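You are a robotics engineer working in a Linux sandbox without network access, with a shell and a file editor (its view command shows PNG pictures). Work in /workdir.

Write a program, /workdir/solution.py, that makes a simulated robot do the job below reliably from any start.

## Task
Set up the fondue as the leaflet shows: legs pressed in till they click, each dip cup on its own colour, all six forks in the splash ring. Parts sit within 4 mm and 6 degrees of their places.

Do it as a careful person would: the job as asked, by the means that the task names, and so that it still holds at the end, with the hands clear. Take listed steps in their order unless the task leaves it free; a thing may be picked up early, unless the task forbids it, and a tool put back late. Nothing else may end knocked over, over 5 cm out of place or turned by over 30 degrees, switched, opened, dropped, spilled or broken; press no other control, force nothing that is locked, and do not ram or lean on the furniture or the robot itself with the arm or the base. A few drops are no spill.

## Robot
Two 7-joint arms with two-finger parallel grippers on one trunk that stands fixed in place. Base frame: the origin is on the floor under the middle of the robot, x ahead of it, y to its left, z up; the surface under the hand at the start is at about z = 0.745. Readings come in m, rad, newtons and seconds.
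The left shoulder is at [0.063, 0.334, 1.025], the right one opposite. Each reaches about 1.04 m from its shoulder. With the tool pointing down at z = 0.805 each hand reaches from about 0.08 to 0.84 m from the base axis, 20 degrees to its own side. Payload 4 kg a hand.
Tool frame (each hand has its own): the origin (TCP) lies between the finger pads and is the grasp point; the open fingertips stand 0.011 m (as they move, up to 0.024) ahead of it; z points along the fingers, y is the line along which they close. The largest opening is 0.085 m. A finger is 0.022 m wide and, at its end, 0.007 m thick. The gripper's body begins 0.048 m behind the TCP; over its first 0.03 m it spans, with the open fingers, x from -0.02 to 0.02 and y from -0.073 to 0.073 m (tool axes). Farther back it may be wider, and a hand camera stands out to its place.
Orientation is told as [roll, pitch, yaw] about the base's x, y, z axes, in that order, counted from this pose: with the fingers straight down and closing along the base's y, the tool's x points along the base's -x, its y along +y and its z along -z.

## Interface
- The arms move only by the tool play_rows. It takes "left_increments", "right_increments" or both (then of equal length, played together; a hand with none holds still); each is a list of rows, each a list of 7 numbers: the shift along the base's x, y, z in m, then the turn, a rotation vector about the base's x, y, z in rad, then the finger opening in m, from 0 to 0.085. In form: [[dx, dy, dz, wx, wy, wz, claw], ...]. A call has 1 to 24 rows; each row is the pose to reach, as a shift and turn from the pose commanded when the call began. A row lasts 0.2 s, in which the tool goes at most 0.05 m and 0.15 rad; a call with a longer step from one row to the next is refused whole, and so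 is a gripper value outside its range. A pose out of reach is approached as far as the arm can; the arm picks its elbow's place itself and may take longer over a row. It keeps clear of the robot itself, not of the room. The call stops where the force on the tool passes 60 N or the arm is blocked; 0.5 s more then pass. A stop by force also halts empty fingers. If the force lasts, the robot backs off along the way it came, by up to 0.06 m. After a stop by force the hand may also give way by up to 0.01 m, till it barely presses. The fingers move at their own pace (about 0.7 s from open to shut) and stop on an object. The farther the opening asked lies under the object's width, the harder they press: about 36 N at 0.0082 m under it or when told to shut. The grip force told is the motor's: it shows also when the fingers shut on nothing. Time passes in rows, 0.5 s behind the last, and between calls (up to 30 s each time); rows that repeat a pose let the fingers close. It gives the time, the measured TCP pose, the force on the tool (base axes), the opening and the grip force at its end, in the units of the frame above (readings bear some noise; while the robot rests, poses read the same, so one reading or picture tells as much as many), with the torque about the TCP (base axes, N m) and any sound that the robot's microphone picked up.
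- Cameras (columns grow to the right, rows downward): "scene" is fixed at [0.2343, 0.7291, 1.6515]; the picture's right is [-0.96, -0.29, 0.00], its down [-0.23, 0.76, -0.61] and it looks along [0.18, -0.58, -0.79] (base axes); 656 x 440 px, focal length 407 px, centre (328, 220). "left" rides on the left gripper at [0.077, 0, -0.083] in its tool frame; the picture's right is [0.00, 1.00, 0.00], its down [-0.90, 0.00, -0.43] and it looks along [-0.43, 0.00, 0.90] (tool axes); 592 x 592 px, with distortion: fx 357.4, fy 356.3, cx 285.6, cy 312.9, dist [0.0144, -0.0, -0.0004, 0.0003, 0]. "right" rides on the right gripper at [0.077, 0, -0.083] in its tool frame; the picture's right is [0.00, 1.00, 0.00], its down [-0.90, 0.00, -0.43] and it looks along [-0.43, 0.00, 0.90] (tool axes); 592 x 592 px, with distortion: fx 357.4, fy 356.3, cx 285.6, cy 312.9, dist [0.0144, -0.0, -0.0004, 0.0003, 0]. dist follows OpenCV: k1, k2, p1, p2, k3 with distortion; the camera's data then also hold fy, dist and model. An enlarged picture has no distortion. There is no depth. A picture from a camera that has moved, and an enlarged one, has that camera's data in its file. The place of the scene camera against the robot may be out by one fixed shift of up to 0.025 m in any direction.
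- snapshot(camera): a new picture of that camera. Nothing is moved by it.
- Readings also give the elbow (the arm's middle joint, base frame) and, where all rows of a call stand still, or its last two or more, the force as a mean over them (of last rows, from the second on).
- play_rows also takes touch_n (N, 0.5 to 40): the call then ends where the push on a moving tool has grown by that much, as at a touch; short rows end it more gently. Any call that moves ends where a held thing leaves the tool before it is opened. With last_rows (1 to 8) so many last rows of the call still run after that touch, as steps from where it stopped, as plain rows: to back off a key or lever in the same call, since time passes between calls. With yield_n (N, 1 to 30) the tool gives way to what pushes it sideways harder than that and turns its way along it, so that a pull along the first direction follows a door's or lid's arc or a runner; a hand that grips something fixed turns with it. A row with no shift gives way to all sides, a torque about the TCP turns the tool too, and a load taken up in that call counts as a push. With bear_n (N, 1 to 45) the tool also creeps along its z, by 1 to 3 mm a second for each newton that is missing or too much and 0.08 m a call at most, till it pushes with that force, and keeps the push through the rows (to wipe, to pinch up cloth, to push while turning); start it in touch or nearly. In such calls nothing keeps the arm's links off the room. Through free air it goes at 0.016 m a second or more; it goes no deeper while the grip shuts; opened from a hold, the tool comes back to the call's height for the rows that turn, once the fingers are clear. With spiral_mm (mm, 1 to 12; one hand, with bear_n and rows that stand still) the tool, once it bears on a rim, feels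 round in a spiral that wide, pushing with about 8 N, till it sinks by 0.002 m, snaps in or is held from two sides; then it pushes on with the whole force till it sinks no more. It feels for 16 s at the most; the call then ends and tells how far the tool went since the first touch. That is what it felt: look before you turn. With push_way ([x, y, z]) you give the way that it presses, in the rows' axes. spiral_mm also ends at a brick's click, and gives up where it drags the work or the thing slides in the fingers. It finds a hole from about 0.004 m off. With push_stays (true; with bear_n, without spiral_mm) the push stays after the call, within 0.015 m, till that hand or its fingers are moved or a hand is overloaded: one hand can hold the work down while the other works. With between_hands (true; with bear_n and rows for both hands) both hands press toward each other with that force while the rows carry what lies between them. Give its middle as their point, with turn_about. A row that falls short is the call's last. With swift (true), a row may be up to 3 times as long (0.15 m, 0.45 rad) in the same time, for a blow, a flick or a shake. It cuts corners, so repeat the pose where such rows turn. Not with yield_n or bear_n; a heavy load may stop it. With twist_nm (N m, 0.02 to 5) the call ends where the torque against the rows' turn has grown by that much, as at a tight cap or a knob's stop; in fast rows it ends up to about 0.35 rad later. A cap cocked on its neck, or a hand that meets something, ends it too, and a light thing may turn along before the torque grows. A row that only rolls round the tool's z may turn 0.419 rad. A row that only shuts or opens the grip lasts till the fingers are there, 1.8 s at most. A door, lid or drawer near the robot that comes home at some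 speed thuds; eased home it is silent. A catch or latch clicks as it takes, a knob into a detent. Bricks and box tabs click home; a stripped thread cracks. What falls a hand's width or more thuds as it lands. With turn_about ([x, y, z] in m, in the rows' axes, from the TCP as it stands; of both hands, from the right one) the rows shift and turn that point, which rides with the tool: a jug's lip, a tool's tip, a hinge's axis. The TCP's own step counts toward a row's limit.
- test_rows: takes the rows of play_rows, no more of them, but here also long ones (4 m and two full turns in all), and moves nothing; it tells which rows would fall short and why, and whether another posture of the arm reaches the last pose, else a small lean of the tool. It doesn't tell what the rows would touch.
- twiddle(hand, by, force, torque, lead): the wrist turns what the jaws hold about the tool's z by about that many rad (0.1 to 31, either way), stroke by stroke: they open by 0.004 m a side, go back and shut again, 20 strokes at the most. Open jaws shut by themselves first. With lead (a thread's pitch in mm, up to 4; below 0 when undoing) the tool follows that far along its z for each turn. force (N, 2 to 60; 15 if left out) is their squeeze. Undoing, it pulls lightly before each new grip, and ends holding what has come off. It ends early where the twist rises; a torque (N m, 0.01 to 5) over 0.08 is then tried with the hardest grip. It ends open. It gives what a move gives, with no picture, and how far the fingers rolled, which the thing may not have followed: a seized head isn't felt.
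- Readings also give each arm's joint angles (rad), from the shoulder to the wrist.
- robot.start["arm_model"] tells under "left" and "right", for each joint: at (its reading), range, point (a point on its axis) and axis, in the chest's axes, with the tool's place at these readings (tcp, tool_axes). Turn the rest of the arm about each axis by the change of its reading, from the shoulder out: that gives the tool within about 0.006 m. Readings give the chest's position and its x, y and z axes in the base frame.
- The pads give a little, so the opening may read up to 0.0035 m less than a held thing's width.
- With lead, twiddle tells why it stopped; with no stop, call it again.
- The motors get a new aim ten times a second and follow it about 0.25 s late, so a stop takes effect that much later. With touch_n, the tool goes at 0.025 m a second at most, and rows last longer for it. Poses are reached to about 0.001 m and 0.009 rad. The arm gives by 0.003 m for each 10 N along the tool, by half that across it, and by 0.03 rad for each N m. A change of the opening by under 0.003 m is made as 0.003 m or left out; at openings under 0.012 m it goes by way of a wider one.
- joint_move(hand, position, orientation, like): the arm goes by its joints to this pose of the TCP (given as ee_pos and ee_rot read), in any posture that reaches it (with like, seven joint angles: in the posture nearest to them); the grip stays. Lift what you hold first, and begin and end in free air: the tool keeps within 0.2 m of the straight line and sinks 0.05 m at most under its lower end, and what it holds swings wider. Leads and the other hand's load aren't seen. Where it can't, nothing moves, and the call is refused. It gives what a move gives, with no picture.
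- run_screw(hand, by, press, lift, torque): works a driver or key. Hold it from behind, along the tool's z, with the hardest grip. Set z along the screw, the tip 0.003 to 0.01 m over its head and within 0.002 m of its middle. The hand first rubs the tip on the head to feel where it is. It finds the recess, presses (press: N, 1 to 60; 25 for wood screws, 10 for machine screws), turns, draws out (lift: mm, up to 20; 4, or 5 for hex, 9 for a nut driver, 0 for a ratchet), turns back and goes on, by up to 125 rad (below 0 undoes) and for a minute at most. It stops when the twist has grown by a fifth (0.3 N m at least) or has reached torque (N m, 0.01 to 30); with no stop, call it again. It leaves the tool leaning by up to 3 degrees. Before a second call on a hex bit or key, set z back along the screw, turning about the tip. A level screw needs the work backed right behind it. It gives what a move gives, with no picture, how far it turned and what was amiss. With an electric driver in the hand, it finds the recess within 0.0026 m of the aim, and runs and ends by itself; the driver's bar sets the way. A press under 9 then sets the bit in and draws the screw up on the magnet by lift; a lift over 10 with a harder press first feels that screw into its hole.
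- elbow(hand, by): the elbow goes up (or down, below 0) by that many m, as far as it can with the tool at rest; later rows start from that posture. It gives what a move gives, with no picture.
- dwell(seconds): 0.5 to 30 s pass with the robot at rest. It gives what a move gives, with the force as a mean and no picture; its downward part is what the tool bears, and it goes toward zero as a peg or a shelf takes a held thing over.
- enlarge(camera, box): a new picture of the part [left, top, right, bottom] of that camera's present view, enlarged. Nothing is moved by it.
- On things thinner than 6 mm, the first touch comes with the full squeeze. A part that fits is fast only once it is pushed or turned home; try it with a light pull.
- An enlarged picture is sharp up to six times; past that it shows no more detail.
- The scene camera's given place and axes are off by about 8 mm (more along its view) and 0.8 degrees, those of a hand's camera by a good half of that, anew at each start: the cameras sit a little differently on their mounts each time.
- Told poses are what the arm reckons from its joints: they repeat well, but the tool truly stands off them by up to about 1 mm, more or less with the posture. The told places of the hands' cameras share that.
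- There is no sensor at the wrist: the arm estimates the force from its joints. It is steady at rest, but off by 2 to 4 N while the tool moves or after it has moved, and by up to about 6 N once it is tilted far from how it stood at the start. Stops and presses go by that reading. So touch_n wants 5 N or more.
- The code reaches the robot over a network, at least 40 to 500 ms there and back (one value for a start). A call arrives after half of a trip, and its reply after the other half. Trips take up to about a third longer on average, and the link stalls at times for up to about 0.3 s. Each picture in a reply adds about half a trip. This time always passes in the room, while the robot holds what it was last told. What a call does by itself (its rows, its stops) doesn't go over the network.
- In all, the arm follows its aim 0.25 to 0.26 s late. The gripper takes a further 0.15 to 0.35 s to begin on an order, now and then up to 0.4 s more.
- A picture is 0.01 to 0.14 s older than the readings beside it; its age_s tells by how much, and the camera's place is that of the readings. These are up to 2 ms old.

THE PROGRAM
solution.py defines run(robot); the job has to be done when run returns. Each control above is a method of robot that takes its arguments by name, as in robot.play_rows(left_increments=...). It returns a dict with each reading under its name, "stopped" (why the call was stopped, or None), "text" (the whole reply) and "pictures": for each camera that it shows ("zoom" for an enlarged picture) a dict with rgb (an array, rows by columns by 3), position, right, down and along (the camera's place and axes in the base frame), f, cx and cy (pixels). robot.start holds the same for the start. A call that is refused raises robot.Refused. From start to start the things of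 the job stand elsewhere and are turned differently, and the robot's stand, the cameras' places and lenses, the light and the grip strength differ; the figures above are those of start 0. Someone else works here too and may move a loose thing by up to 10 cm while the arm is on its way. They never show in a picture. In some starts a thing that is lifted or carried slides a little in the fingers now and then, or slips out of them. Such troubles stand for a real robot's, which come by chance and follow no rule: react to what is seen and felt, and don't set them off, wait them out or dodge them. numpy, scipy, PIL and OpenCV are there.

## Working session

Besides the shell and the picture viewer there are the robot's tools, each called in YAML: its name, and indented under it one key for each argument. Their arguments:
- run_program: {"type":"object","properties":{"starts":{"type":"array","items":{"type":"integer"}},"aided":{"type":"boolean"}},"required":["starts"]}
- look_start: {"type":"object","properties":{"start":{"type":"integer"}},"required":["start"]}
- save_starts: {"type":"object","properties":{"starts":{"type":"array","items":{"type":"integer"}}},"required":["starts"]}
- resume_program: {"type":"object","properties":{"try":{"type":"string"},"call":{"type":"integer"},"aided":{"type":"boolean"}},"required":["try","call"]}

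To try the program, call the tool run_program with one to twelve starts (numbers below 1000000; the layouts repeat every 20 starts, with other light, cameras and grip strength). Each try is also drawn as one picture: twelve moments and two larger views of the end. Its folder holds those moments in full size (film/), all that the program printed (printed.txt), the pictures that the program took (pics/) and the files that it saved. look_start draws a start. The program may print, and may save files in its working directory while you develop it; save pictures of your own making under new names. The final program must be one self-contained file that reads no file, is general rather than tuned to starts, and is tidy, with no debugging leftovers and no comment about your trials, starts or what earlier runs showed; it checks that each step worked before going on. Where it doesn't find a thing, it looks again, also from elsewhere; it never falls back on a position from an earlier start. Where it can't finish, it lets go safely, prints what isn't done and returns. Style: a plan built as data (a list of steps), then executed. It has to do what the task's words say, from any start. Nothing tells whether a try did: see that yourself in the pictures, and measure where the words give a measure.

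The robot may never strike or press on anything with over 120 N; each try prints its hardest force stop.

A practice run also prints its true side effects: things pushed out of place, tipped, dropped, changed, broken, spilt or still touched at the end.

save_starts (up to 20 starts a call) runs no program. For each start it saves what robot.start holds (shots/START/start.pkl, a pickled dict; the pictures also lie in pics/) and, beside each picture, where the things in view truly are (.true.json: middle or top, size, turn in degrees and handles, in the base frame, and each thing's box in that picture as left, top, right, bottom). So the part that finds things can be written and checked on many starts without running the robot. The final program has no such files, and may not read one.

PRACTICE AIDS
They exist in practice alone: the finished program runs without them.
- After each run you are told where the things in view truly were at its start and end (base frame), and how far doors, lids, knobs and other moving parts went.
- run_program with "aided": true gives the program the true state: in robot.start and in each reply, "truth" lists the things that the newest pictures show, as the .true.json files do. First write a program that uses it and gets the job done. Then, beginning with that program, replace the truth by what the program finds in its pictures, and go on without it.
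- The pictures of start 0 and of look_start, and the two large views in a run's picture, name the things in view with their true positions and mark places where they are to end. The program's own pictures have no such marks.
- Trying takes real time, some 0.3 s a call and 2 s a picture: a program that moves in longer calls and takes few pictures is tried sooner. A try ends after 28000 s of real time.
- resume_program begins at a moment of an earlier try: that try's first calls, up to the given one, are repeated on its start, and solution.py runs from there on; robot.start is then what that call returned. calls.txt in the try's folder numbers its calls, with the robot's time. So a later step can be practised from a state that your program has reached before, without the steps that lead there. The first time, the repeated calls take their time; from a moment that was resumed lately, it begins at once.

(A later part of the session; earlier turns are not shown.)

```bash
cd /workdir && cat dev/p6_room.py
```

```text
# ---------------------------------------------------------------- the plan

@dataclass(frozen=True)
class Step:
    """Put one part in its seat. Lengths are in mm."""
    name: str
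    kind: Kind
    host: str                 # the part that takes it
    level: float              # height of its foot above the table
    spots: tuple = ((0, 0),)  # where it may go, in the host's frame
    yaw: float = 0.0          # how it is turned against the board
    colour: str = ""
    clicks: bool = False


PLAN = [
    Step("burner cup", BURNER, "board", 8),
    Step("flame regulator", REGULATOR, "burner cup", 35),
    *[Step(f"leg {number}", LEG, "board", 8, tuple(LEG_SEATS), clicks=True) for number in (1, 2, 3)],
    *[Step(f"{colour} dip cup", CUP, "board", 8, tuple(CUP_SEATS), colour=colour) for colour in TINTS],
    Step("pot ring", POT_RING, "board", 76),
    Step("pot", POT, "pot ring", 81, yaw=20 * DEG),
    Step("splash ring", SPLASH_RING, "pot", 159),
    *[Step(f"fork {number}", FORK, "splash ring", 100, tuple(SLEEVES)) for number in range(1, 7)],
]


# ---------------------------------------------------------------- what stands where

WALL_BESIDE_BOARD = 0.58
TRUNK_FRONT = 0.12
LEANS = np.array([0, 10, -10, 20, -20, 30]) * DEG
SLACK = 10 * MM


def hover_height(kind):
    return kind.entry * MM + 0.025


def lift_height(kind):
    return max(kind.top + 0.02, 0.06)


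def contact_on(kind, bearing):
    return MM * np.array([kind.wall * np.cos(bearing), kind.wall * np.sin(bearing), np.mean(kind.grip)])


def grasp_on(kind, bearing, flip, lean):
    """The tool's pose in the part's frame, closing along the bearing with the pads on the grip."""
    depth = (np.ptp(kind.grip) / 2 * MM - 0.011 * abs(np.sin(lean))) / np.cos(lean)
    axes = hand_axes(bearing + flip * np.pi / 2, lean)
    return frame(contact_on(kind, bearing) - axes[:, 2] * (fingertip(kind.width * MM) - depth), axes)


class Room:
    """The board with what has been put on it, the loose parts and what else is in the way."""

    def __init__(self, board):
        self.board = Thing(BOARD, board)
        self.placed = {"board": self.board}
        self.loose, self.holders, self.seat_colours = [], [], {}
        self.wall = board[1, 3] - WALL_BESIDE_BOARD
        self.leaflet = upright(board[0, 3] + 0.27, board[1, 3], TABLE)

    @property
    def things(self):
        return [*self.placed.values(), *self.loose]

    def move_board(self, pose):
        change = pose @ inverse(self.board.pose)
        for thing in self.placed.values():
            thing.pose = change @ thing.pose

    def seat(self, step, spot):
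        host = self.placed[step.host].pose
        facing = yaw_of(host if any(spot) else self.board.pose)
        return upright(*host[:2, 3], TABLE, facing) @ upright(*MM * np.array([*spot, step.level]), step.yaw)

    def spot_for(self, step, thing):
        """The free spot of the right colour; of several the farthest, so that the way to the others stays open."""
        taken = [other.pose for other in self.placed.values() if other.kind is step.kind]
        free = [spot for spot in step.spots if self.seat_colours.get(spot, "") == step.colour
                and all(gap(self.seat(step, spot), pose) > 0.02 for pose in taken)]
        return max(free, key=lambda spot: gap(self.seat(step, spot), thing.pose))

    def obstacles(self, but=None):
        return np.array(self.holders + [row for thing in self.things if thing is not but for row in thing.cylinders()])

    def clearance(self, points, obstacles):
        """How far the points stay from the obstacles, the leaflet, the wall and the robot's trunk."""
        beside = np.linalg.norm(points[:, None, :2] - obstacles[:, :2], axis=2) - obstacles[:, 2]
        x, y, z = carry(inverse(self.leaflet), points).T
        leaflet = np.max([z * np.sin(30 * DEG) - x * np.cos(30 * DEG), np.abs(y) - 0.215, z - 0.27], 0)
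        return min(np.maximum(beside, points[:, None, 2] - obstacles[:, 3]).min(initial=1.0), leaflet.min(),
                   points[:, 1].min() - self.wall, points[:, 0].min() - TRUNK_FRONT)

    def awkwardness(self, arm, tool, rise, hand, obstacles):
        """The cost of coming down from rise above to this pose; infinite if it cannot be done."""
        ease = min(arm.ease(tool), arm.ease(raised(tool, rise)))
        if ease < 0:
            return np.inf
        points = carry(tool, hand)
        room = self.clearance(points, obstacles[obstacles[:, 3] > points[:, 2].min() - 2 * MM])
        if room < MM:
            return np.inf
        crossing = max(0, -arm.side * tool[1, 3] - 0.1)
        roll = abs(arm.posture(tool)[6] - arm.posture(arm.aim)[6])
        return 8 * max(0, 1 - room / 0.02) ** 2 + 1.5 * max(0, 1 - ease / 0.3) ** 2 + 12 * crossing + 0.25 * roll

    def best_turn(self, arm, kind, seat, grasp, obstacles):
        """Of the ways in which the part can be turned in its seat, the handiest. Gives its cost and angle."""
        hand = hand_points(kind.width * MM + 2 * SLACK)
        folds = kind.folds or 24
        return min((self.awkwardness(arm, seat @ upright(0, 0, 0, angle) @ grasp, hover_height(kind), hand, obstacles),
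                    angle) for angle in 2 * np.pi * np.arange(folds) / folds)

    def best_grasp(self, arms, thing, seat):
        """The cheapest way to take the thing and seat it: the cost, the arm and the grasp."""
        kind, obstacles = thing.kind, self.obstacles(but=thing)
        hand = hand_points(kind.width * MM + 2 * SLACK)
        picks = []
        for arm, lean, bearing, flip in product(arms, LEANS, DEG * np.array(kind.bearings), (1, -1) if kind.wall else (1,)):
            grasp = grasp_on(kind, bearing, flip, lean)
            cost = self.awkwardness(arm, thing.pose @ grasp, lift_height(kind), hand, obstacles)
            cost += abs(lean) * (8 if kind.wall else 2.5)
            cost += 1 - np.cos(yaw_of(grasp)) if kind.folds == 1 else 0  # keeps a handle in the camera's sight
            picks.append((cost, arm, lean, grasp))
        best, turns = (np.inf, None, None), {}
        for cost, arm, lean, grasp in sorted(picks, key=lambda pick: pick[0]):
            if cost >= best[0]:
                break
            key = (arm, lean, yaw_of(grasp), grasp[0, 3]) if kind.folds else (arm, lean)
            if key not in turns:
                turns[key] = self.best_turn(arm, kind, seat, grasp, obstacles)[0]
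            if cost + turns[key] < best[0]:
                best = (cost + turns[key], arm, grasp)
        return best

    def route(self, arm, goal, points):
        """Two poses, above the hand and above the goal, between which the points pass over everything."""
        obstacles = self.obstacles()

        def room(poses):
            return min(self.clearance(carry(pose, points), obstacles) for pose in poses)

        ends, routes = (arm.aim, goal), []
        for level in TABLE + np.arange(0.10, 0.36, 0.02):
            tops = [arm.within_reach(raised(end, max(0, level - carry(end, points)[:, 2].min()))) for end in ends]
            if all(top is not None for top in tops):
                spare = min(room(arm.swing_path(*tops)) - min(0.03, room(tops) if level > TABLE + 0.3 else 1), *[
                    room(np.linspace(end, top, 8)) - min(0.03, room([end])) + 2 * MM for end, top in zip(ends, tops)])
                if spare >= 0:
                    return tops
                routes.append((spare, tops))
        spare, tops = max(routes, key=lambda route: route[0], default=(-1, None))
        if spare < -0.02:
            raise Failed("there is no free way for the hand")
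        return tops
```

```bash
cd /workdir && cat dev/p7_job.py dev/debug.py
```

```text
# ---------------------------------------------------------------- doing the job

FIRST_LOOKS = [(0.42, 0.12, 1.08), (0.55, 0.05, 1.10), (0.36, -0.02, 1.10), (0.45, 0.25, 1.10)]
SURVEY = [(0.0, 0.33, 1.10), (0.2, 0.30, 1.07), (0.17, 0.08, 1.06), (-0.04, 0.08, 1.08)]
TOUCH = 7
TRIES = 5


class Job:
    def __init__(self, robot):
        self.readings = dict(robot.start)
        self.arms = [Arm(robot, self.readings, "left", 1), Arm(robot, self.readings, "right", -1)]
        self.room = None
        self.busy = None  # the arm that is away from its rest
        self.load = None  # the part that it holds, with its pose in the tool frame

    # ------------------------------------------------------------ getting about

    def rest_pose(self, arm):
        y = self.room.wall + WALL_BESIDE_BOARD + 0.44 * arm.side if self.room else 0.33 * arm.side
        return arm.facing(0.33, y, 1.14)

    def rest(self):
        if self.busy:
            self.busy.opening = WIDEST
            self.travel(self.busy, self.rest_pose(self.busy))
            self.busy = None

    def travel(self, arm, goal):
        """Bring the hand to the goal over the top of what stands between."""
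        if self.busy is not arm:
            self.rest()
            self.busy = arm
        points = hand_points(self.load.kind.width * MM if self.load else arm.opening)
        up, over = self.room.route(arm, goal, np.vstack([points, *(self.load.blocks() if self.load else [])]))
        for go, pose in ((arm.move, up), (arm.swing, over), (arm.move, goal)):
            if np.abs(pose - arm.aim).max() > 1e-4:
                there = go(pose)
                self.check_hold(arm)
                if not there:
                    raise Failed("the arm was stopped on its way")

    def check_hold(self, arm):
        if self.load and not 0.5 * self.load.kind.width < arm.width / MM < self.load.kind.width + 4:
            self.load = None
            raise Failed("the part is not in the fingers")

    # ------------------------------------------------------------ looking round

    def sight_of(self, thing, view):
        """The view without the things that stand in front of this one."""
        eye = view.camera
        nearer = [other for other in self.room.things if thing and other is not thing and other.kind is not BOARD
                  and (thing.kind is BOARD or other.pose[2, 3] > thing.pose[2, 3] + 0.015
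                       or (gap(other.pose, eye) < gap(thing.pose, eye) and other.pose[2, 3] > thing.pose[2, 3] - 0.015))]
        held = [carry(view.tool, block) for block in self.load.blocks()] if self.load else []
        return view.without(held + [block for other in nearer for block in other.blocks()])

    def begin(self):
        """Bring the arms into a known posture, find the board and calibrate the cameras on it."""
        for arm in self.arms[::-1]:
            arm.move(raised(arm.aim, max(0.0, 1.1 - arm.aim[2, 3])))
            arm.swing(self.rest_pose(arm))
        self.busy = arm = self.arms[0]
        for place in FIRST_LOOKS:
            arm.swing(arm.facing(*place))
            board = find_board(arm.look())
            if board is not None:
                break
        else:
            raise Failed("the board was not found")
        self.room = Room(board)
        views = []
        for arm in self.arms:
            sights = self.tour(arm, [(0, 0, 1.0, 2.1), (0, 0, 1.0, 0.4)] + SURVEY[::-1])
            arm.mount, self.room.board.pose = calibrate(sights, self.room.board.pose)
            views += [arm.view_of(view.picture) for view in sights]
        self.room.seat_colours = {
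            spot: colour_of(tint(views, self.room.board.pose @ upright(*MM * np.array(spot), 0), 6, 8))
            for spot in CUP_SEATS}
        if len(set(self.room.seat_colours.values())) < len(CUP_SEATS):
            raise Failed("the colours on the board could not be told apart")
        self.room.leaflet = find_leaflet(views, self.room.board.pose)
        self.take_stock(views)

    def tour(self, arm, places):
        """Views from places given against the board's middle, on the arm's own side."""
        x, y = self.room.board.pose[:2, 3]
        arm.opening, views = WIDEST, []
        for ahead, aside, height, *twist in places:
            self.travel(arm, arm.facing(x + ahead, y + aside * arm.side, height, *twist))
            if arm.width < WIDEST - 2 * MM:
                arm.grip(WIDEST)
            views.append(arm.look())
        return views

    def survey(self, round_number):
        """Look the whole table over again, each time from somewhat different places."""
        ahead, aside = around(5, 0.05)[2 * round_number % 5]
        places = [(x + ahead, y + aside, z, 0.4 + 0.4 * (round_number % 3)) for x, y, z in SURVEY]
        arms = sorted(self.arms, key=lambda arm: arm is not self.busy)
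        views = self.tour(arms[0], places[::-1]) + self.tour(arms[1], places[::-1])
        if not self.follow_board(views):
            self.search_board(views)
        self.take_stock(views)

    def take_stock(self, views):
        room = self.room
        x, y = room.board.pose[:2, 3]
        built = [thing for thing in room.placed.values() if thing is not room.board]
        views = [view.without([block for thing in built for block in thing.blocks()]) for view in views]
        wanted = Counter(step.kind for step in PLAN if step.name not in room.placed)
        room.loose = recognise(views, wanted, (x - 0.24, x + 0.42, room.wall, room.wall + 1.2), [])
        room.holders += [(*thing.pose[:2, 3], thing.kind.holder[0] * MM, TABLE + thing.kind.holder[1] * MM)
                         for thing in room.loose if thing.kind.holder]

    def follow_board(self, views):
        """Bring the board's pose up to date; False if it is not near where it was."""
        views = [self.sight_of(self.room.board, view) for view in views]
        pose, sureness = locate(views, BOARD, self.room.board.pose, 3 * MM)
        if sureness > SURE:
            self.room.move_board(pose)
        return sureness > SURE

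    def search_board(self, views):
        before = self.room.board.pose
        pose, _ = best_near(views, BOARD.shape, before, (0.12, 0.12, 0, 0, 0, 0.5), (6 * MM, 6 * MM, 1, 1, 1, 0.04))
        self.room.move_board(fit(views, BOARD.shape, pose, ON_TABLE, reaches=(5 * MM, *WIDE_REACHES))[0])
        if not self.follow_board(views):
            self.room.move_board(before)
            raise Failed("the board was not found again")

    # ------------------------------------------------------------ one step

    def choose(self, step):
        """The part to take for a step, its spot, and the arm and grasp for it."""
        options = []
        for thing in self.room.loose:
            if thing.kind is step.kind and thing.colour == step.colour:
                spot = self.room.spot_for(step, thing)
                options.append((*self.room.best_grasp(self.arms, thing, self.room.seat(step, spot)), thing, spot))
        if not options:
            raise Failed("the part was not found")
        cost, arm, grasp, thing, spot = min(options, key=lambda option: option[0])
        if cost == np.inf:
            raise Failed("no grasp reaches the part")
        return thing, spot, arm, grasp

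    def take(self, arm, thing, grasp):
        kind = thing.kind
        rise = kind.top - kind.grip[0] * MM + 0.04
        arm.opening = min(kind.width * MM + 2 * SLACK, WIDEST)
        self.travel(arm, raised(thing.pose @ grasp, rise))
        pose, sureness = locate([self.sight_of(thing, arm.look())], kind, thing.pose, 4 * MM, 0.06)
        if sureness < SURE:
            raise Failed("the part is not where it was")
        moved, thing.pose = gap(pose, thing.pose), pose
        if moved > 2 * MM:
            arm.move(raised(pose @ grasp, rise - 0.02))
        if not arm.move(pose @ grasp, 0.005, touch_n=TOUCH):
            raise Failed("the fingers met something on the way down")
        arm.grip(0.0)
        self.load = Thing(kind, inverse(arm.pose) @ pose, thing.colour)
        self.check_hold(arm)
        self.room.loose.remove(thing)
        arm.move(raised(arm.aim, lift_height(kind)), 0.02)
        self.check_hold(arm)

    def measure_load(self, arm, view):
        """See how the part really sits in the fingers."""
        kind = self.load.kind
        shape = WHEN_HELD.get(kind, kind.shape)
        pose = view.tool @ self.load.pose
        pivot = view.tool @ frame((0, 0, fingertip(arm.width) - np.ptp(kind.grip) / 2 * MM))
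        views = [view]
        if kind in WHEN_HELD:
            view = copy(view)
            view.clear = np.ones_like(view.clear)
            views = [view, arm.look_closely(view, carry(pose, [(0, 0, 0), (0, 0, 0.4 * kind.top)]))]
        lever = max(kind.top, kind.radius)
        pose, _ = best_near(views[:1], shape, pose, (5 * MM, 0, 12 * MM, 0, 0.14, 0),
                            (MM, 1, MM, 1, 1.5 * MM / lever, 1), pivot)
        pose, support = fit(views, shape, pose, (2 * MM, MM, 2 * MM, 0.015, 0.03, 0.015 if kind.folds else 1e-5), pivot,
                            WIDE_REACHES[1:] + (0.4 * MM,))
        if support > SURE:
            self.load.pose = inverse(view.tool) @ pose

    def measure_host(self, step, view):
        """See where the seat really is; False if the board has gone."""
        if not self.follow_board([view]):
            return False
        host = self.room.placed[step.host]
        if host is not self.room.board:
            pose, support = fit([self.sight_of(host, view)], host.kind.shape, host.pose,
                                (MM, MM, 1e-5, 1e-5, 1e-5, 0.01 if host.kind.folds else 1e-5))
            if support > SURE:
                host.pose = pose
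        return True

    def put(self, arm, step, spot):
        """Lower the held part into its seat, and press it home if it is to click."""
        kind, room = step.kind, self.room
        _, angle = room.best_turn(arm, kind, room.seat(step, spot), inverse(self.load.pose), room.obstacles())

        def tool_at(height):
            return raised(room.seat(step, spot), height) @ upright(0, 0, 0, angle) @ inverse(self.load.pose)

        def height_left():
            return (arm.pose @ self.load.pose)[2, 3] - room.seat(step, spot)[2, 3]

        self.travel(arm, tool_at(hover_height(kind)))
        for attempt in range(TRIES):
            view = arm.look()
            self.measure_load(arm, view)
            if not self.measure_host(step, view):
                self.travel(arm, arm.within_reach(raised(arm.aim, 0.12)))
                self.search_board([self.sight_of(None, arm.look())])
                return self.put(arm, step, spot)
            arm.move(tool_at(kind.entry * MM + 8 * MM), 0.01)
            arm.move(tool_at(-6 * MM), 0.005 if kind is FORK else 0.003, touch_n=TOUCH)
            self.check_hold(arm)
            if height_left() > 4 * MM and attempt > 0:
                arm.feel_in()
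            if height_left() < 4 * MM and (not step.clicks or self.press(arm)):
                return room.seat(step, spot) @ upright(0, 0, 0, angle)
            arm.move(raised(arm.aim, hover_height(kind) - height_left()), 0.02)
            self.check_hold(arm)
        raise Failed("the part does not go into its seat")

    def press(self, arm):
        for force in (20, 28, 36):
            if "snap" in self.readings["text"]:
                break
            arm.move(raised(arm.aim, -0.03), 0.0015, touch_n=force)
        return "snap" in self.readings["text"]

    def let_go(self, arm, rise):
        thing = Thing(self.load.kind, arm.pose @ self.load.pose, self.load.colour)
        self.load = None
        arm.grip(thing.kind.width * MM + 2 * SLACK)
        arm.aim = arm.pose
        self.room.loose.append(thing)
        arm.move(raised(arm.aim, rise), 0.02)
        return thing

    def inspect(self, views, thing, seat):
        """Measure a part that should be in its seat, and tell whether it is."""
        kind = thing.kind
        views = [self.sight_of(thing, view) for view in views]
        pose, _ = locate(views, kind, seat, 4 * MM, 0.15)
        pose, support = fit(views, kind.shape, pose, (2 * MM, 2 * MM, MM, 0.02, 0.02, 0.03 if kind.folds else 1e-5))
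        thing.pose = pose
        turned = abs(wrap(yaw_of(pose) - yaw_of(seat))) if kind.folds else 0
        return (support > SURE and np.linalg.norm(pose[:3, 3] - seat[:3, 3]) < 3.5 * MM
                and max(turned, tilt_of(pose)) < 4 * DEG)

    def perform(self, step):
        thing, spot, arm, grasp = self.choose(step)
        self.take(arm, thing, grasp)
        seat = self.put(arm, step, spot)
        thing = self.let_go(arm, step.kind.top - step.kind.grip[0] * MM + 0.04)
        if not self.inspect([arm.look()], thing, seat):
            raise Failed("the part does not sit right")
        self.room.loose.remove(thing)
        self.room.placed[step.name] = thing

    def execute(self, plan):
        self.begin()
        for step in plan:
            for attempt in range(TRIES):
                try:
                    self.perform(step)
                    break
                except Failed as trouble:
                    print(f"{step.name}: {trouble}")
                    if self.load:
                        raise
                    self.survey(attempt)
            else:
                raise Failed(f"{step.name} failed")
        self.rest()


def run(robot):
    job = Job(robot)
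    try:
        job.execute(PLAN)
    except Failed as trouble:
        print("Stopped:", trouble)

# ================================================================ development hooks
import pickle as _pk, time as _time, os as _os
np.set_printoptions(suppress=True, precision=1, linewidth=250)
_LOG = []; _J = []; _N = [0]; _FITS = []; _CALLS = [0]
def _log(*a):
    if not _LOG: _LOG.append(open('log.txt', 'w', buffering=1))
    print(f"{_J[0].readings['time']:6.1f} c{_CALLS[0]}" if _J else '', *a, file=_LOG[0])
def _p(pose): return f"{pose[:3,3]*1e3} yaw {yaw_of(pose)/DEG:.1f} tilt {tilt_of(pose)/DEG:.1f}"
_KN = {v: k for k, v in list(globals().items()) if isinstance(v, Kind)}
class _Robot:
    def __init__(s, r): s._r = r; s.start = r.start; s.Refused = r.Refused
    def __getattr__(s, name):
        def f(**kw):
            _CALLS[0] += 1
            try: r = getattr(s._r, name)(**kw)
            except s._r.Refused as e: _log('   REFUSED', name, e); raise
            if name in ('snapshot', 'enlarge'): return r
            h = kw.get('hand') or ('left' if 'left_increments' in kw else 'right')
            extra = [l[:150] for l in r['text'].split('\n') if l and not l.startswith(('hardest', 'stops so', 'left_', 'right_', 'chest', 'time', 'left joints', 'right joints'))]
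            opts = {k: v for k, v in kw.items() if k.endswith(('_n', '_mm'))}
            _log('     .', name[:5], h[0], opts or '', np.array(r[h + '_ee_pos']) * 1e3, 'F', r[h + '_contact_force'], 'w', round(r[h + '_gripper_width'] * 1e3, 1), 'q3', r[h + '_joint angles'][2], 'q7', r[h + '_joint angles'][6], extra or '')
            return r
        return f
def _wrap(owner, name, after):
    f = owner[name] if isinstance(owner, dict) else getattr(owner, name)
    def g(*a, **k):
        _FITS.clear(); t = _time.process_time()
        r = f(*a, **k)
        after(r, _time.process_time() - t, *a, **k)
        return r
    if isinstance(owner, dict): owner[name] = g
    else: setattr(owner, name, g)
_fit = fit
def fit(views, shape, pose, *a, **k):
    r = _fit(views, shape, pose, *a, **k); _FITS.append((views, shape, *r)); return r
_view_of = Arm.view_of
def _vo(self, picture):
    v = _view_of(self, picture); _N[0] += 1; v.n = _N[0]
    _os.makedirs('v', exist_ok=True)
    _pk.dump((dict(picture, rgb=cv2.imencode('.jpg', picture['rgb'], [cv2.IMWRITE_JPEG_QUALITY, 97, cv2.IMWRITE_JPEG_SAMPLING_FACTOR, cv2.IMWRITE_JPEG_SAMPLING_FACTOR_444])[1]), v.tool, self.mount, self.width), open(f'v{v.n:03d}.pkl', 'wb'))
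    return v
Arm.view_of = _vo
def _draw(tag, fits):
    ims = {}
    for views, shape, pose, sup in fits:
        for v in views[:2]:
            if v.n not in ims:
                im = np.clip(255 * (np.clip(v.image, 0, 255) / 255) ** .7, 0, 255); im[v.clear < 1] *= (1, .88, 1.); ims[v.n] = np.ascontiguousarray(im.astype(np.uint8)[:, :, ::-1])
            U = v.project(shape.outline(carry(inverse(pose), v.camera[:3, 3]))[0][0], pose)
            for u in U[v.shows(U)]: cv2.circle(ims[v.n], tuple((u * 16).astype(int)), 16, (0, 255, 0), -1, cv2.LINE_AA, 4)
    for n, im in ims.items(): cv2.imwrite(f'o{n:03d}_{tag}.jpg', im[::-1, ::-1])
    return list(ims)
def _sup(): return ' '.join(f'{f[3]:.2f}' for f in _FITS)
_locate = locate; _QUIET = [0]
def locate(views, kind, pose, span, twist=0.0):
    r = _locate(views, kind, pose, span, twist)
    if len(views) == 1 and span > 3.5 * MM and not _QUIET[0]:
        _log('   locate', _KN[kind], 'sure %.2f' % r[1], 'd', (r[0][:3, 3] - pose[:3, 3]) * 1e3, 'dyaw %.1f' % (wrap(yaw_of(r[0]) - yaw_of(pose)) / DEG), _p(r[0]), _draw('loc', _FITS[-1:]))
    elif kind is BOARD: _log('   board sure %.2f' % r[1], 'd', (r[0][:3, 3] - pose[:3, 3]) * 1e3, 'dyaw %.2f' % (wrap(yaw_of(r[0]) - yaw_of(pose)) / DEG))
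    return r
_wrap(globals(), 'calibrate', lambda r, t, *a: _log('cal', _p(r[1]), [1e3 * x for x in difference(inverse(CAMERA) @ r[0], np.eye(4))], _sup()))
_wrap(globals(), 'find_leaflet', lambda r, t, *a: _log('leaflet', _p(r), _sup(), '%.1fs' % t))
_wrap(Job, 'take_stock', lambda r, t, s, v: _log('STOCK %.1fs' % t, [x.n for x in v], s.room.seat_colours, *[f"\n     {_KN[x.kind]} {x.colour} {_p(x.pose)}" for x in s.room.loose]))
_wrap(Job, 'choose', lambda r, t, s, step: _log('STEP', step.name, '%.1fs' % t, _p(r[0].pose), np.round(r[1]), r[2].name, 'lean %.0f' % (-np.arcsin(r[3][2, 0]) / DEG)))
_ml = Job.measure_load
def _measure_load(s, arm, view):
    _FITS.clear(); before = s.load.pose; r = _ml(s, arm, view); d = s.load.pose @ inverse(before)
    c = np.array([0, 0, fingertip(arm.width) - np.ptp(s.load.kind.grip) / 2 * MM])
    _log('   load', _sup(), 'slid', (carry(d, c) - c) * 1e3, 'turned deg', difference(d, np.eye(4))[1] / DEG, 'foot', (s.load.pose[:3, 3] - before[:3, 3]) * 1e3, _draw('load', _FITS))
    return r
Job.measure_load = _measure_load
_wrap(Job, 'measure_host', lambda r, t, s, step, view: _log('   host', r, _sup(), _p(s.room.placed[step.host].pose), _draw('host', _FITS)))
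_lg = Job.let_go
def _let_go(s, arm, *a):
    _log('   let go at', _p(arm.pose @ s.load.pose), 'level %.1f' % (((arm.pose @ s.load.pose)[2, 3] - TABLE) * 1e3)); return _lg(s, arm, *a)
Job.let_go = _let_go
_in = Job.inspect
def _inspect(s, views, thing, seat):
    _QUIET[0] = 1; _FITS.clear(); r = _in(s, views, thing, seat); _QUIET[0] = 0
    _log('   inspect', _KN[thing.kind], r, _sup(), 'off', (thing.pose[:3, 3] - seat[:3, 3]) * 1e3, 'dyaw %.1f' % (wrap(yaw_of(thing.pose) - yaw_of(seat)) / DEG), 'tilt %.1f' % (tilt_of(thing.pose) / DEG), _draw('insp', _FITS[-1:]))
    return r
Job.inspect = _inspect
_ji = Job.__init__
def _init(s, robot): _ji(s, robot); _J[:] = [s]
Job.__init__ = _init
_print = print
def print(*a, **k):
    if 'file' not in k: _log('PRINT', *a)
    _print(*a, **k)
_run = run
def run(robot):
    try: _run(_Robot(robot))
    except Exception:
        import traceback; _log(traceback.format_exc()); raise
```

```bash
cd /workdir && cat dev/shapefit.py dev/det.py dev/tv.py dev/sheet.py dev/crop.py dev/plansim.py; ls runs/009_start3 | head -100; nproc; free -g
```

```text
import sys; sys.path.insert(0,'dev')
from tv import *
import sheet
from scipy.optimize import least_squares
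def edges2(self,shape,pose,reach):
    pts=shape.outline(carry(inverse(pose),self.camera[:3,3]))[0][0]
    p,f,a,pl=self.edges(shape,pose,reach)
    idx=np.array([np.argmin(np.abs(pts-q).sum(1)) for q in p[pl]],int)
    return idx,f[pl],a[pl],len(pts)
def bundle(par,obs,reaches=(1.5,1,.6,.4,.3),fixed=()):
    """obs: list of (view, fn(par)->(shape,pose))"""
    names=[k for k in par if k not in fixed]; x0=np.array([par[k] for k in names],float); x=x0.copy()
    P=lambda x:{**par,**dict(zip(names,x))}
    for r in reaches:
        cor=[edges2(v,*fn(P(x)),r*MM) for v,fn in obs]; xs=x.copy()
        def res(x):
            out=[]
            for (v,fn),(idx,f,a,n) in zip(obs,cor):
                s,pose=fn(P(x)); pts=s.outline(carry(inverse(pose),v.camera[:3,3]))[0][0]
                out.append(((v.project(pts[idx],pose)-f)*a).sum(1))
            return np.concatenate(out)
        for it in range(2):
            m=res(x); J=np.array([(res(x+1e-4*e)-m)*1e4 for e in np.eye(len(x))]).T; d=np.zeros(len(x))
            sc=max(.5,r)
            for _ in range(8):
                w=1/(1+((m+J@d)/sc)**2); H=(J.T*w)@J+np.eye(len(x))*.05; d=-np.linalg.solve(H,(J.T*w)@m+.05*(x-x0))
            x=x+d
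    m=res(x); sd=np.sqrt(np.diag(np.linalg.inv(H)))*.7
    print('n',len(m),'med',np.median(abs(m)).round(2),' '.join(f'{k}={v:.2f}±{s:.2f}' for k,v,s in zip(names,x,sd)))
    return P(x)
# point counts must not depend on the parameters
def _outline(self,eyes,density=1.0):
        eyes = np.atleast_2d(eyes) / MM
        points, ways = [], []
        for x, y, z, radius, half in self.circles:
            count = 48 if half==WHOLE else 24
            bearing = np.arctan2(eyes[:, 1] - y, eyes[:, 0] - x)[:, None] + (np.pi if half == FAR else 0)
            spread = np.pi * (1 - 1 / count) if half == WHOLE else 1.3
            angles = bearing + np.linspace(-spread, spread, count)
            cos, sin = np.cos(angles), np.sin(angles)
            points.append(np.stack([x + radius * cos, y + radius * sin, z + 0 * cos], -1))
            ways.append(np.stack([-sin, cos, 0 * cos], -1))
        for start, end, radius in self.rods + [(*line, 0) for line in self.lines]:
            axis = np.subtract(end, start)
            middle = np.linspace(start, end, 20)
            side = radius * unit(np.cross(axis, eyes - start))[:, None]
            for sign in (-1, 1) if radius else (1,):
                points.append(middle + sign * side)
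                ways.append(np.broadcast_to(unit(axis), points[-1].shape))
        return np.concatenate(points, 1) * MM, np.concatenate(ways, 1)
Shape.outline=_outline
def show(par,obs,out='/tmp/a.png',cols=3,crop=None):
    ims={}
    for v,fn in obs: ims.setdefault(id(v),(v,[]))[1].append(fn(par))
    L=[]
    for v,it in ims.values():
        im=np.clip(255*(np.clip(v.image,0,255)/255)**.6,0,255).astype(np.uint8)[:,:,::-1]
        U=np.vstack([v.project(s.outline(carry(inverse(p),v.camera[:3,3]))[0][0],p) for s,p in it]); U=U[v.shows(U)]
        lo=U.min(0)-15; s=(U.max(0)+15-lo).max(); lo=(U.max(0)+U.min(0))/2-s/2; k=592/s
        im=cv2.warpAffine(np.ascontiguousarray(im),np.array([[k,0,-k*lo[0]],[0,k,-k*lo[1]]]),(592,592),flags=cv2.INTER_CUBIC)
        for u in (U-lo)*k: cv2.circle(im,tuple((u*16).astype(int)),14,(0,255,0),-1,cv2.LINE_AA,4)
        L.append(im)
    sheet.sheet(L,out,cols,1,1,592)
def up(x,y,z,yaw=0): return upright(x*MM,y*MM,z*MM,yaw*DEG)
def lv(run,n):
    p,tool,mount,w=pickle.load(open(f'runs/{run}/v{n:03d}.pkl','rb')); p['rgb']=cv2.imdecode(p['rgb'],1); return View(p,tool,mount,w)
import pickle,time,json,sys,glob
for f in('p1_base','p2_parts','p3_see','p4_arm','p5_find'): exec(open(f'dev/{f}.py').read())
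np.set_printoptions(suppress=True,precision=2,linewidth=200)
def truth(s):
    T={}
    for f in glob.glob(f'shots/{s%20}/pics/*.true.json'):
        for t in json.load(open(f))['things']: T[t['name'],tuple(t['centre'])]=t
    return list(T.values())
def views_of(f):
    d=pickle.load(open(f,'rb'))
    return [View(p,t,d[a]['mount'],.085) for a in d for p,t in d[a]['views']],d['left']['board']
KN={'burner':BURNER,'reg':REGULATOR,'leg':LEG,'cup':CUP,'ring':POT_RING,'pot':POT,'splash':SPLASH_RING,'fork':FORK}
def near(T,p):
    t=min(T,key=lambda t:np.hypot(*(np.array(t['centre'][:2])-p[:2,3]))); return t['name'][:12],round(1e3*np.hypot(*(np.array(t['centre'][:2])-p[:2,3]))),t['yaw']
import pickle,time,json,sys
for f in('p1_base','p2_parts','p3_see'): exec(open(f'dev/{f}.py').read())
np.set_printoptions(suppress=True,precision=2,linewidth=200)
M=pickle.load(open('dev/mount0.pkl','rb'))
def load(f,h,w):
    p=pickle.load(open(f,'rb')); c=told_camera(p); tool=c@inverse(CAMERA); tool[:3,3]=p['ee'][0]
    m=M[h]; return View(p,tool,CAMERA@frame(m[:3],turn(m[3:])),w)
def overlay(v,items):
    im=np.clip(255*(np.clip(v.image,0,255)/255)**.7,0,255); im[v.clear<1]*=(1,.8,1.); im[v.clear<1]+=(25,0,25); im=np.clip(im,0,255).astype(np.uint8)
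    for shape,pose in items:
        P=shape.outline(carry(inverse(pose),v.camera[:3,3]))[0][0]
        for u in v.project(P,pose):
            if abs(u).max()<2000: cv2.circle(im,tuple((u*16).astype(int)),16,(0,255,0),-1,cv2.LINE_AA,4)
    return im[:,:,::-1]
if __name__=='__main__':
  ims=[]
  R='runs/007_start0/'
  for n,h,w,k,p in (('leg_pre','L',.035,LEG,(.5115,.281,.748,0)),('leg_up','L',.0137,LEG,(.5118,.281,.808,0)),('leg_done','L',.035,LEG,(.4735,.0047,.7574,0)),
    ('ring_grip','L',.0087,POT_RING,(.3274,.3953,.745,0.01)),('pot_grip','R',.0034,POT,(.2985,-.242,.745,.02)),('fork_pre','R',.035,FORK,(.5235,-.2335,.757,0)),('fork_up','R',.0137,FORK,(.5235,-.2335,.956,0)),
    ('../006_start0/pot1','R',.085,POT,(.2985,-.242,.745,.02)),('../006_start0/reg1','L',.085,REGULATOR,(.391,.237,.745,.3))):
    v=load(R+n+'.pkl',h,w); t=time.time(); pose,s=slide_to([v],k.shape,upright(*p),.004,.0005)
    pose,sup=fit([v],k.shape,pose,[.003,.003,.001,1e-4,1e-4,.05 if k.folds else 1e-4]); print(n,round(s,2),round(sup,2),pose[:3,3]*1e3,yaw_of(pose)/DEG,time.time()-t); ims.append(overlay(v,[(k.shape,pose)]))
  sys.path.insert(0,'dev'); import sheet; sheet.sheet(ims,'/tmp/a.png',3,1,1,592)
import sys,pickle,numpy as np,cv2
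def load(f):
    if f.endswith('.pkl'): return pickle.load(open(f,'rb'))['rgb'][:,:,::-1]
    return cv2.imread(f)
def sheet(fs,out,cols=3,rot=False,gain=1.0,size=592):
    ims=[load(f) if isinstance(f,str) else f for f in fs]
    rows=(len(ims)+cols-1)//cols
    W=np.zeros((rows*size,cols*size,3),np.uint8)
    for k,im in enumerate(ims):
        if rot: im=im[::-1,::-1]
        s=size/max(im.shape[:2])
        if s!=1: im=cv2.resize(np.ascontiguousarray(im),None,fx=s,fy=s,interpolation=cv2.INTER_AREA)
        im=np.clip(255*(im/255.)**(1/gain),0,255).astype(np.uint8)
        W[(k//cols)*size:(k//cols)*size+im.shape[0],(k%cols)*size:(k%cols)*size+im.shape[1]]=im[:size,:size]
    cv2.imwrite(out,W)
if __name__=='__main__':
    a=sys.argv; sheet(a[6:],a[1],int(a[2]),int(a[3]),float(a[4]),int(a[5]))
import sys,pickle,cv2,numpy as np
sys.path.insert(0,'dev'); import sheet
# crop.py out cols file x0 y0 size ... (coordinates in the 180-rotated picture)
a=sys.argv; ims=[]
for i in range(3,len(a),4):
    im=sheet.load(a[i])[::-1,::-1]; x,y,s=map(int,a[i+1:i+4])
    ims.append(cv2.resize(np.ascontiguousarray(im[y:y+s,x:x+s]),(592,592),interpolation=cv2.INTER_CUBIC))
sheet.sheet(ims,a[1],int(a[2]),0,1.6,592)
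"""Offline: plan and route the whole job on the true layouts, with a robot that does as told."""
import pickle,time,json,sys,glob
for f in sorted(glob.glob('dev/p[1-9]_*.py')): exec(open(f).read())
np.set_printoptions(suppress=True,precision=2,linewidth=200)
KN={'burner cup':BURNER,'flame regulator':REGULATOR,'pot ring':POT_RING,'fondue pot':POT,'splash ring':SPLASH_RING,'fondue fork':FORK}
def world(s,rng=None):
    T={}
    for f in glob.glob(f'shots/{s}/pics/*.true.json'):
        for t in json.load(open(f))['things']: T[t['name'],tuple(t['centre'])]=t
    T=list(T.values()); b=[t for t in T if t['name']=='fondue board'][0]
    room=Room(upright(*b['centre'][:2],TABLE,b['yaw']*DEG)); x,y=b['centre'][:2]
    room.seat_colours=dict(zip(CUP_SEATS,TINTS))
    for t in T:
        k=CUP if 'dip cup' in t['name'] else KN.get(t['name'])
        if k:
            p=upright(*t['centre'][:2],TABLE+k.level*MM,t['yaw']*DEG)@upright(-.04 if k is POT else 0,-.0125 if k is POT_RING else 0,0)
            room.loose.append(Thing(k,p,t['name'].split()[0] if k is CUP else ''))
    for i in range(3): room.loose.append(Thing(LEG,upright(x+.13+.05*i,y+.235,TABLE+.004)))
    room.leaflet=upright(max([x+.275]+[t.pose[0,3]+.04 for t in room.loose if t.kind is CUP and abs(t.pose[1,3]-y)<.2]),y+.02,TABLE)
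    room.holders=[(*t.pose[:2,3],t.kind.holder[0]*MM,TABLE+t.kind.holder[1]*MM) for t in room.loose if t.kind.holder]
    return room
def fake(s):
    class R: start=pickle.load(open(f'shots/{s}/start.pkl','rb'))
    job=Job(R)
    for a in job.arms:
        def go(goal,*r,a=a,**k):
            if a.ease(goal)<-.12: print('   !!reach',a.name,goal[:3,3],a.posture(goal))
            a.aim=goal; return True
        a.move=a.swing=go
    job.check_hold=lambda arm:None
    return job
if __name__=='__main__':
  for s in map(int,sys.argv[1:]):
    job=fake(s); room=job.room=world(s); out=[]; t0=time.time()
    for a in job.arms: a.aim=job.rest_pose(a)
    for step in PLAN:
        try:
            if not any(t.kind is step.kind and t.colour==step.colour for t in room.loose): out.append(step.name+' unseen'); room.placed[step.name]=Thing(step.kind,room.seat(step,room.spot_for(step,room.board))); continue
            thing,spot,arm,grasp=job.choose(step); k=thing.kind; cost=room.best_grasp([arm],thing,room.seat(step,spot))[0]
            arm.opening=min(WIDEST,k.width*MM+.02); job.travel(arm,raised(thing.pose@grasp,k.top-k.grip[0]*MM+.04)); arm.move(raised(thing.pose@grasp,lift_height(k)))
            room.loose.remove(thing); job.load=Thing(k,inverse(grasp))
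            _,ang=room.best_turn(arm,k,room.seat(step,spot),grasp,room.obstacles()); seat=room.seat(step,spot)@upright(0,0,0,ang)
            job.travel(arm,raised(seat,hover_height(k))@grasp); job.load=None; room.placed[step.name]=Thing(k,seat); arm.move(raised(seat@grasp,k.top-k.grip[0]*MM+.04))
            out.append(f"{step.name[:2]}:{arm.name[0]}{-np.arcsin(grasp[2,0])/DEG:.0f}"+(f"({cost:.0f})" if cost>3 else ''))
        except Failed as e:
            out.append(f'[{step.name} FAILED {e} load={bool(job.load)}]'); job.load=None; room.placed[step.name]=Thing(step.kind,room.seat(step,room.spot_for(step,room.board)))
    print(s,'%.0fs'%(time.time()-t0),*out)
calls.txt
film
film.png
log.txt
o026_loc.jpg
o027_host.jpg
o027_load.jpg
o028_insp.jpg
o029_loc.jpg
o030_host.jpg
o030_load.jpg
o031_insp.jpg
pics
printed.txt
solution.py
v
v001.pkl
v002.pkl
v003.pkl
v004.pkl
v005.pkl
v006.pkl
v007.pkl
v008.pkl
v009.pkl
v010.pkl
v011.pkl
v012.pkl
v013.pkl
v014.pkl
v015.pkl
v016.pkl
v017.pkl
v018.pkl
v019.pkl
v020.pkl
v021.pkl
v022.pkl
v023.pkl
v024.pkl
v025.pkl
v026.pkl
v027.pkl
v028.pkl
v029.pkl
v030.pkl
v031.pkl
v032.pkl
v033.pkl
v034.pkl
v035.pkl
v036.pkl
v037.pkl
v038.pkl
v039.pkl
v040.pkl
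v041.pkl
v042.pkl
v043.pkl
v044.pkl
v045.pkl
v046.pkl
v047.pkl
v048.pkl
v049.pkl
v050.pkl
v051.pkl
v052.pkl
v053.pkl
v054.pkl
v055.pkl
v056.pkl
v057.pkl
v058.pkl
v059.pkl
v060.pkl
v061.pkl
v062.pkl
v063.pkl
v064.pkl
v065.pkl
v066.pkl
v067.pkl
v068.pkl
v069.pkl
v070.pkl
v071.pkl
2
               total        used        free      shared  buff/cache   available
Mem:               3           0           3           0           0           3
Swap:              0           0           0
```

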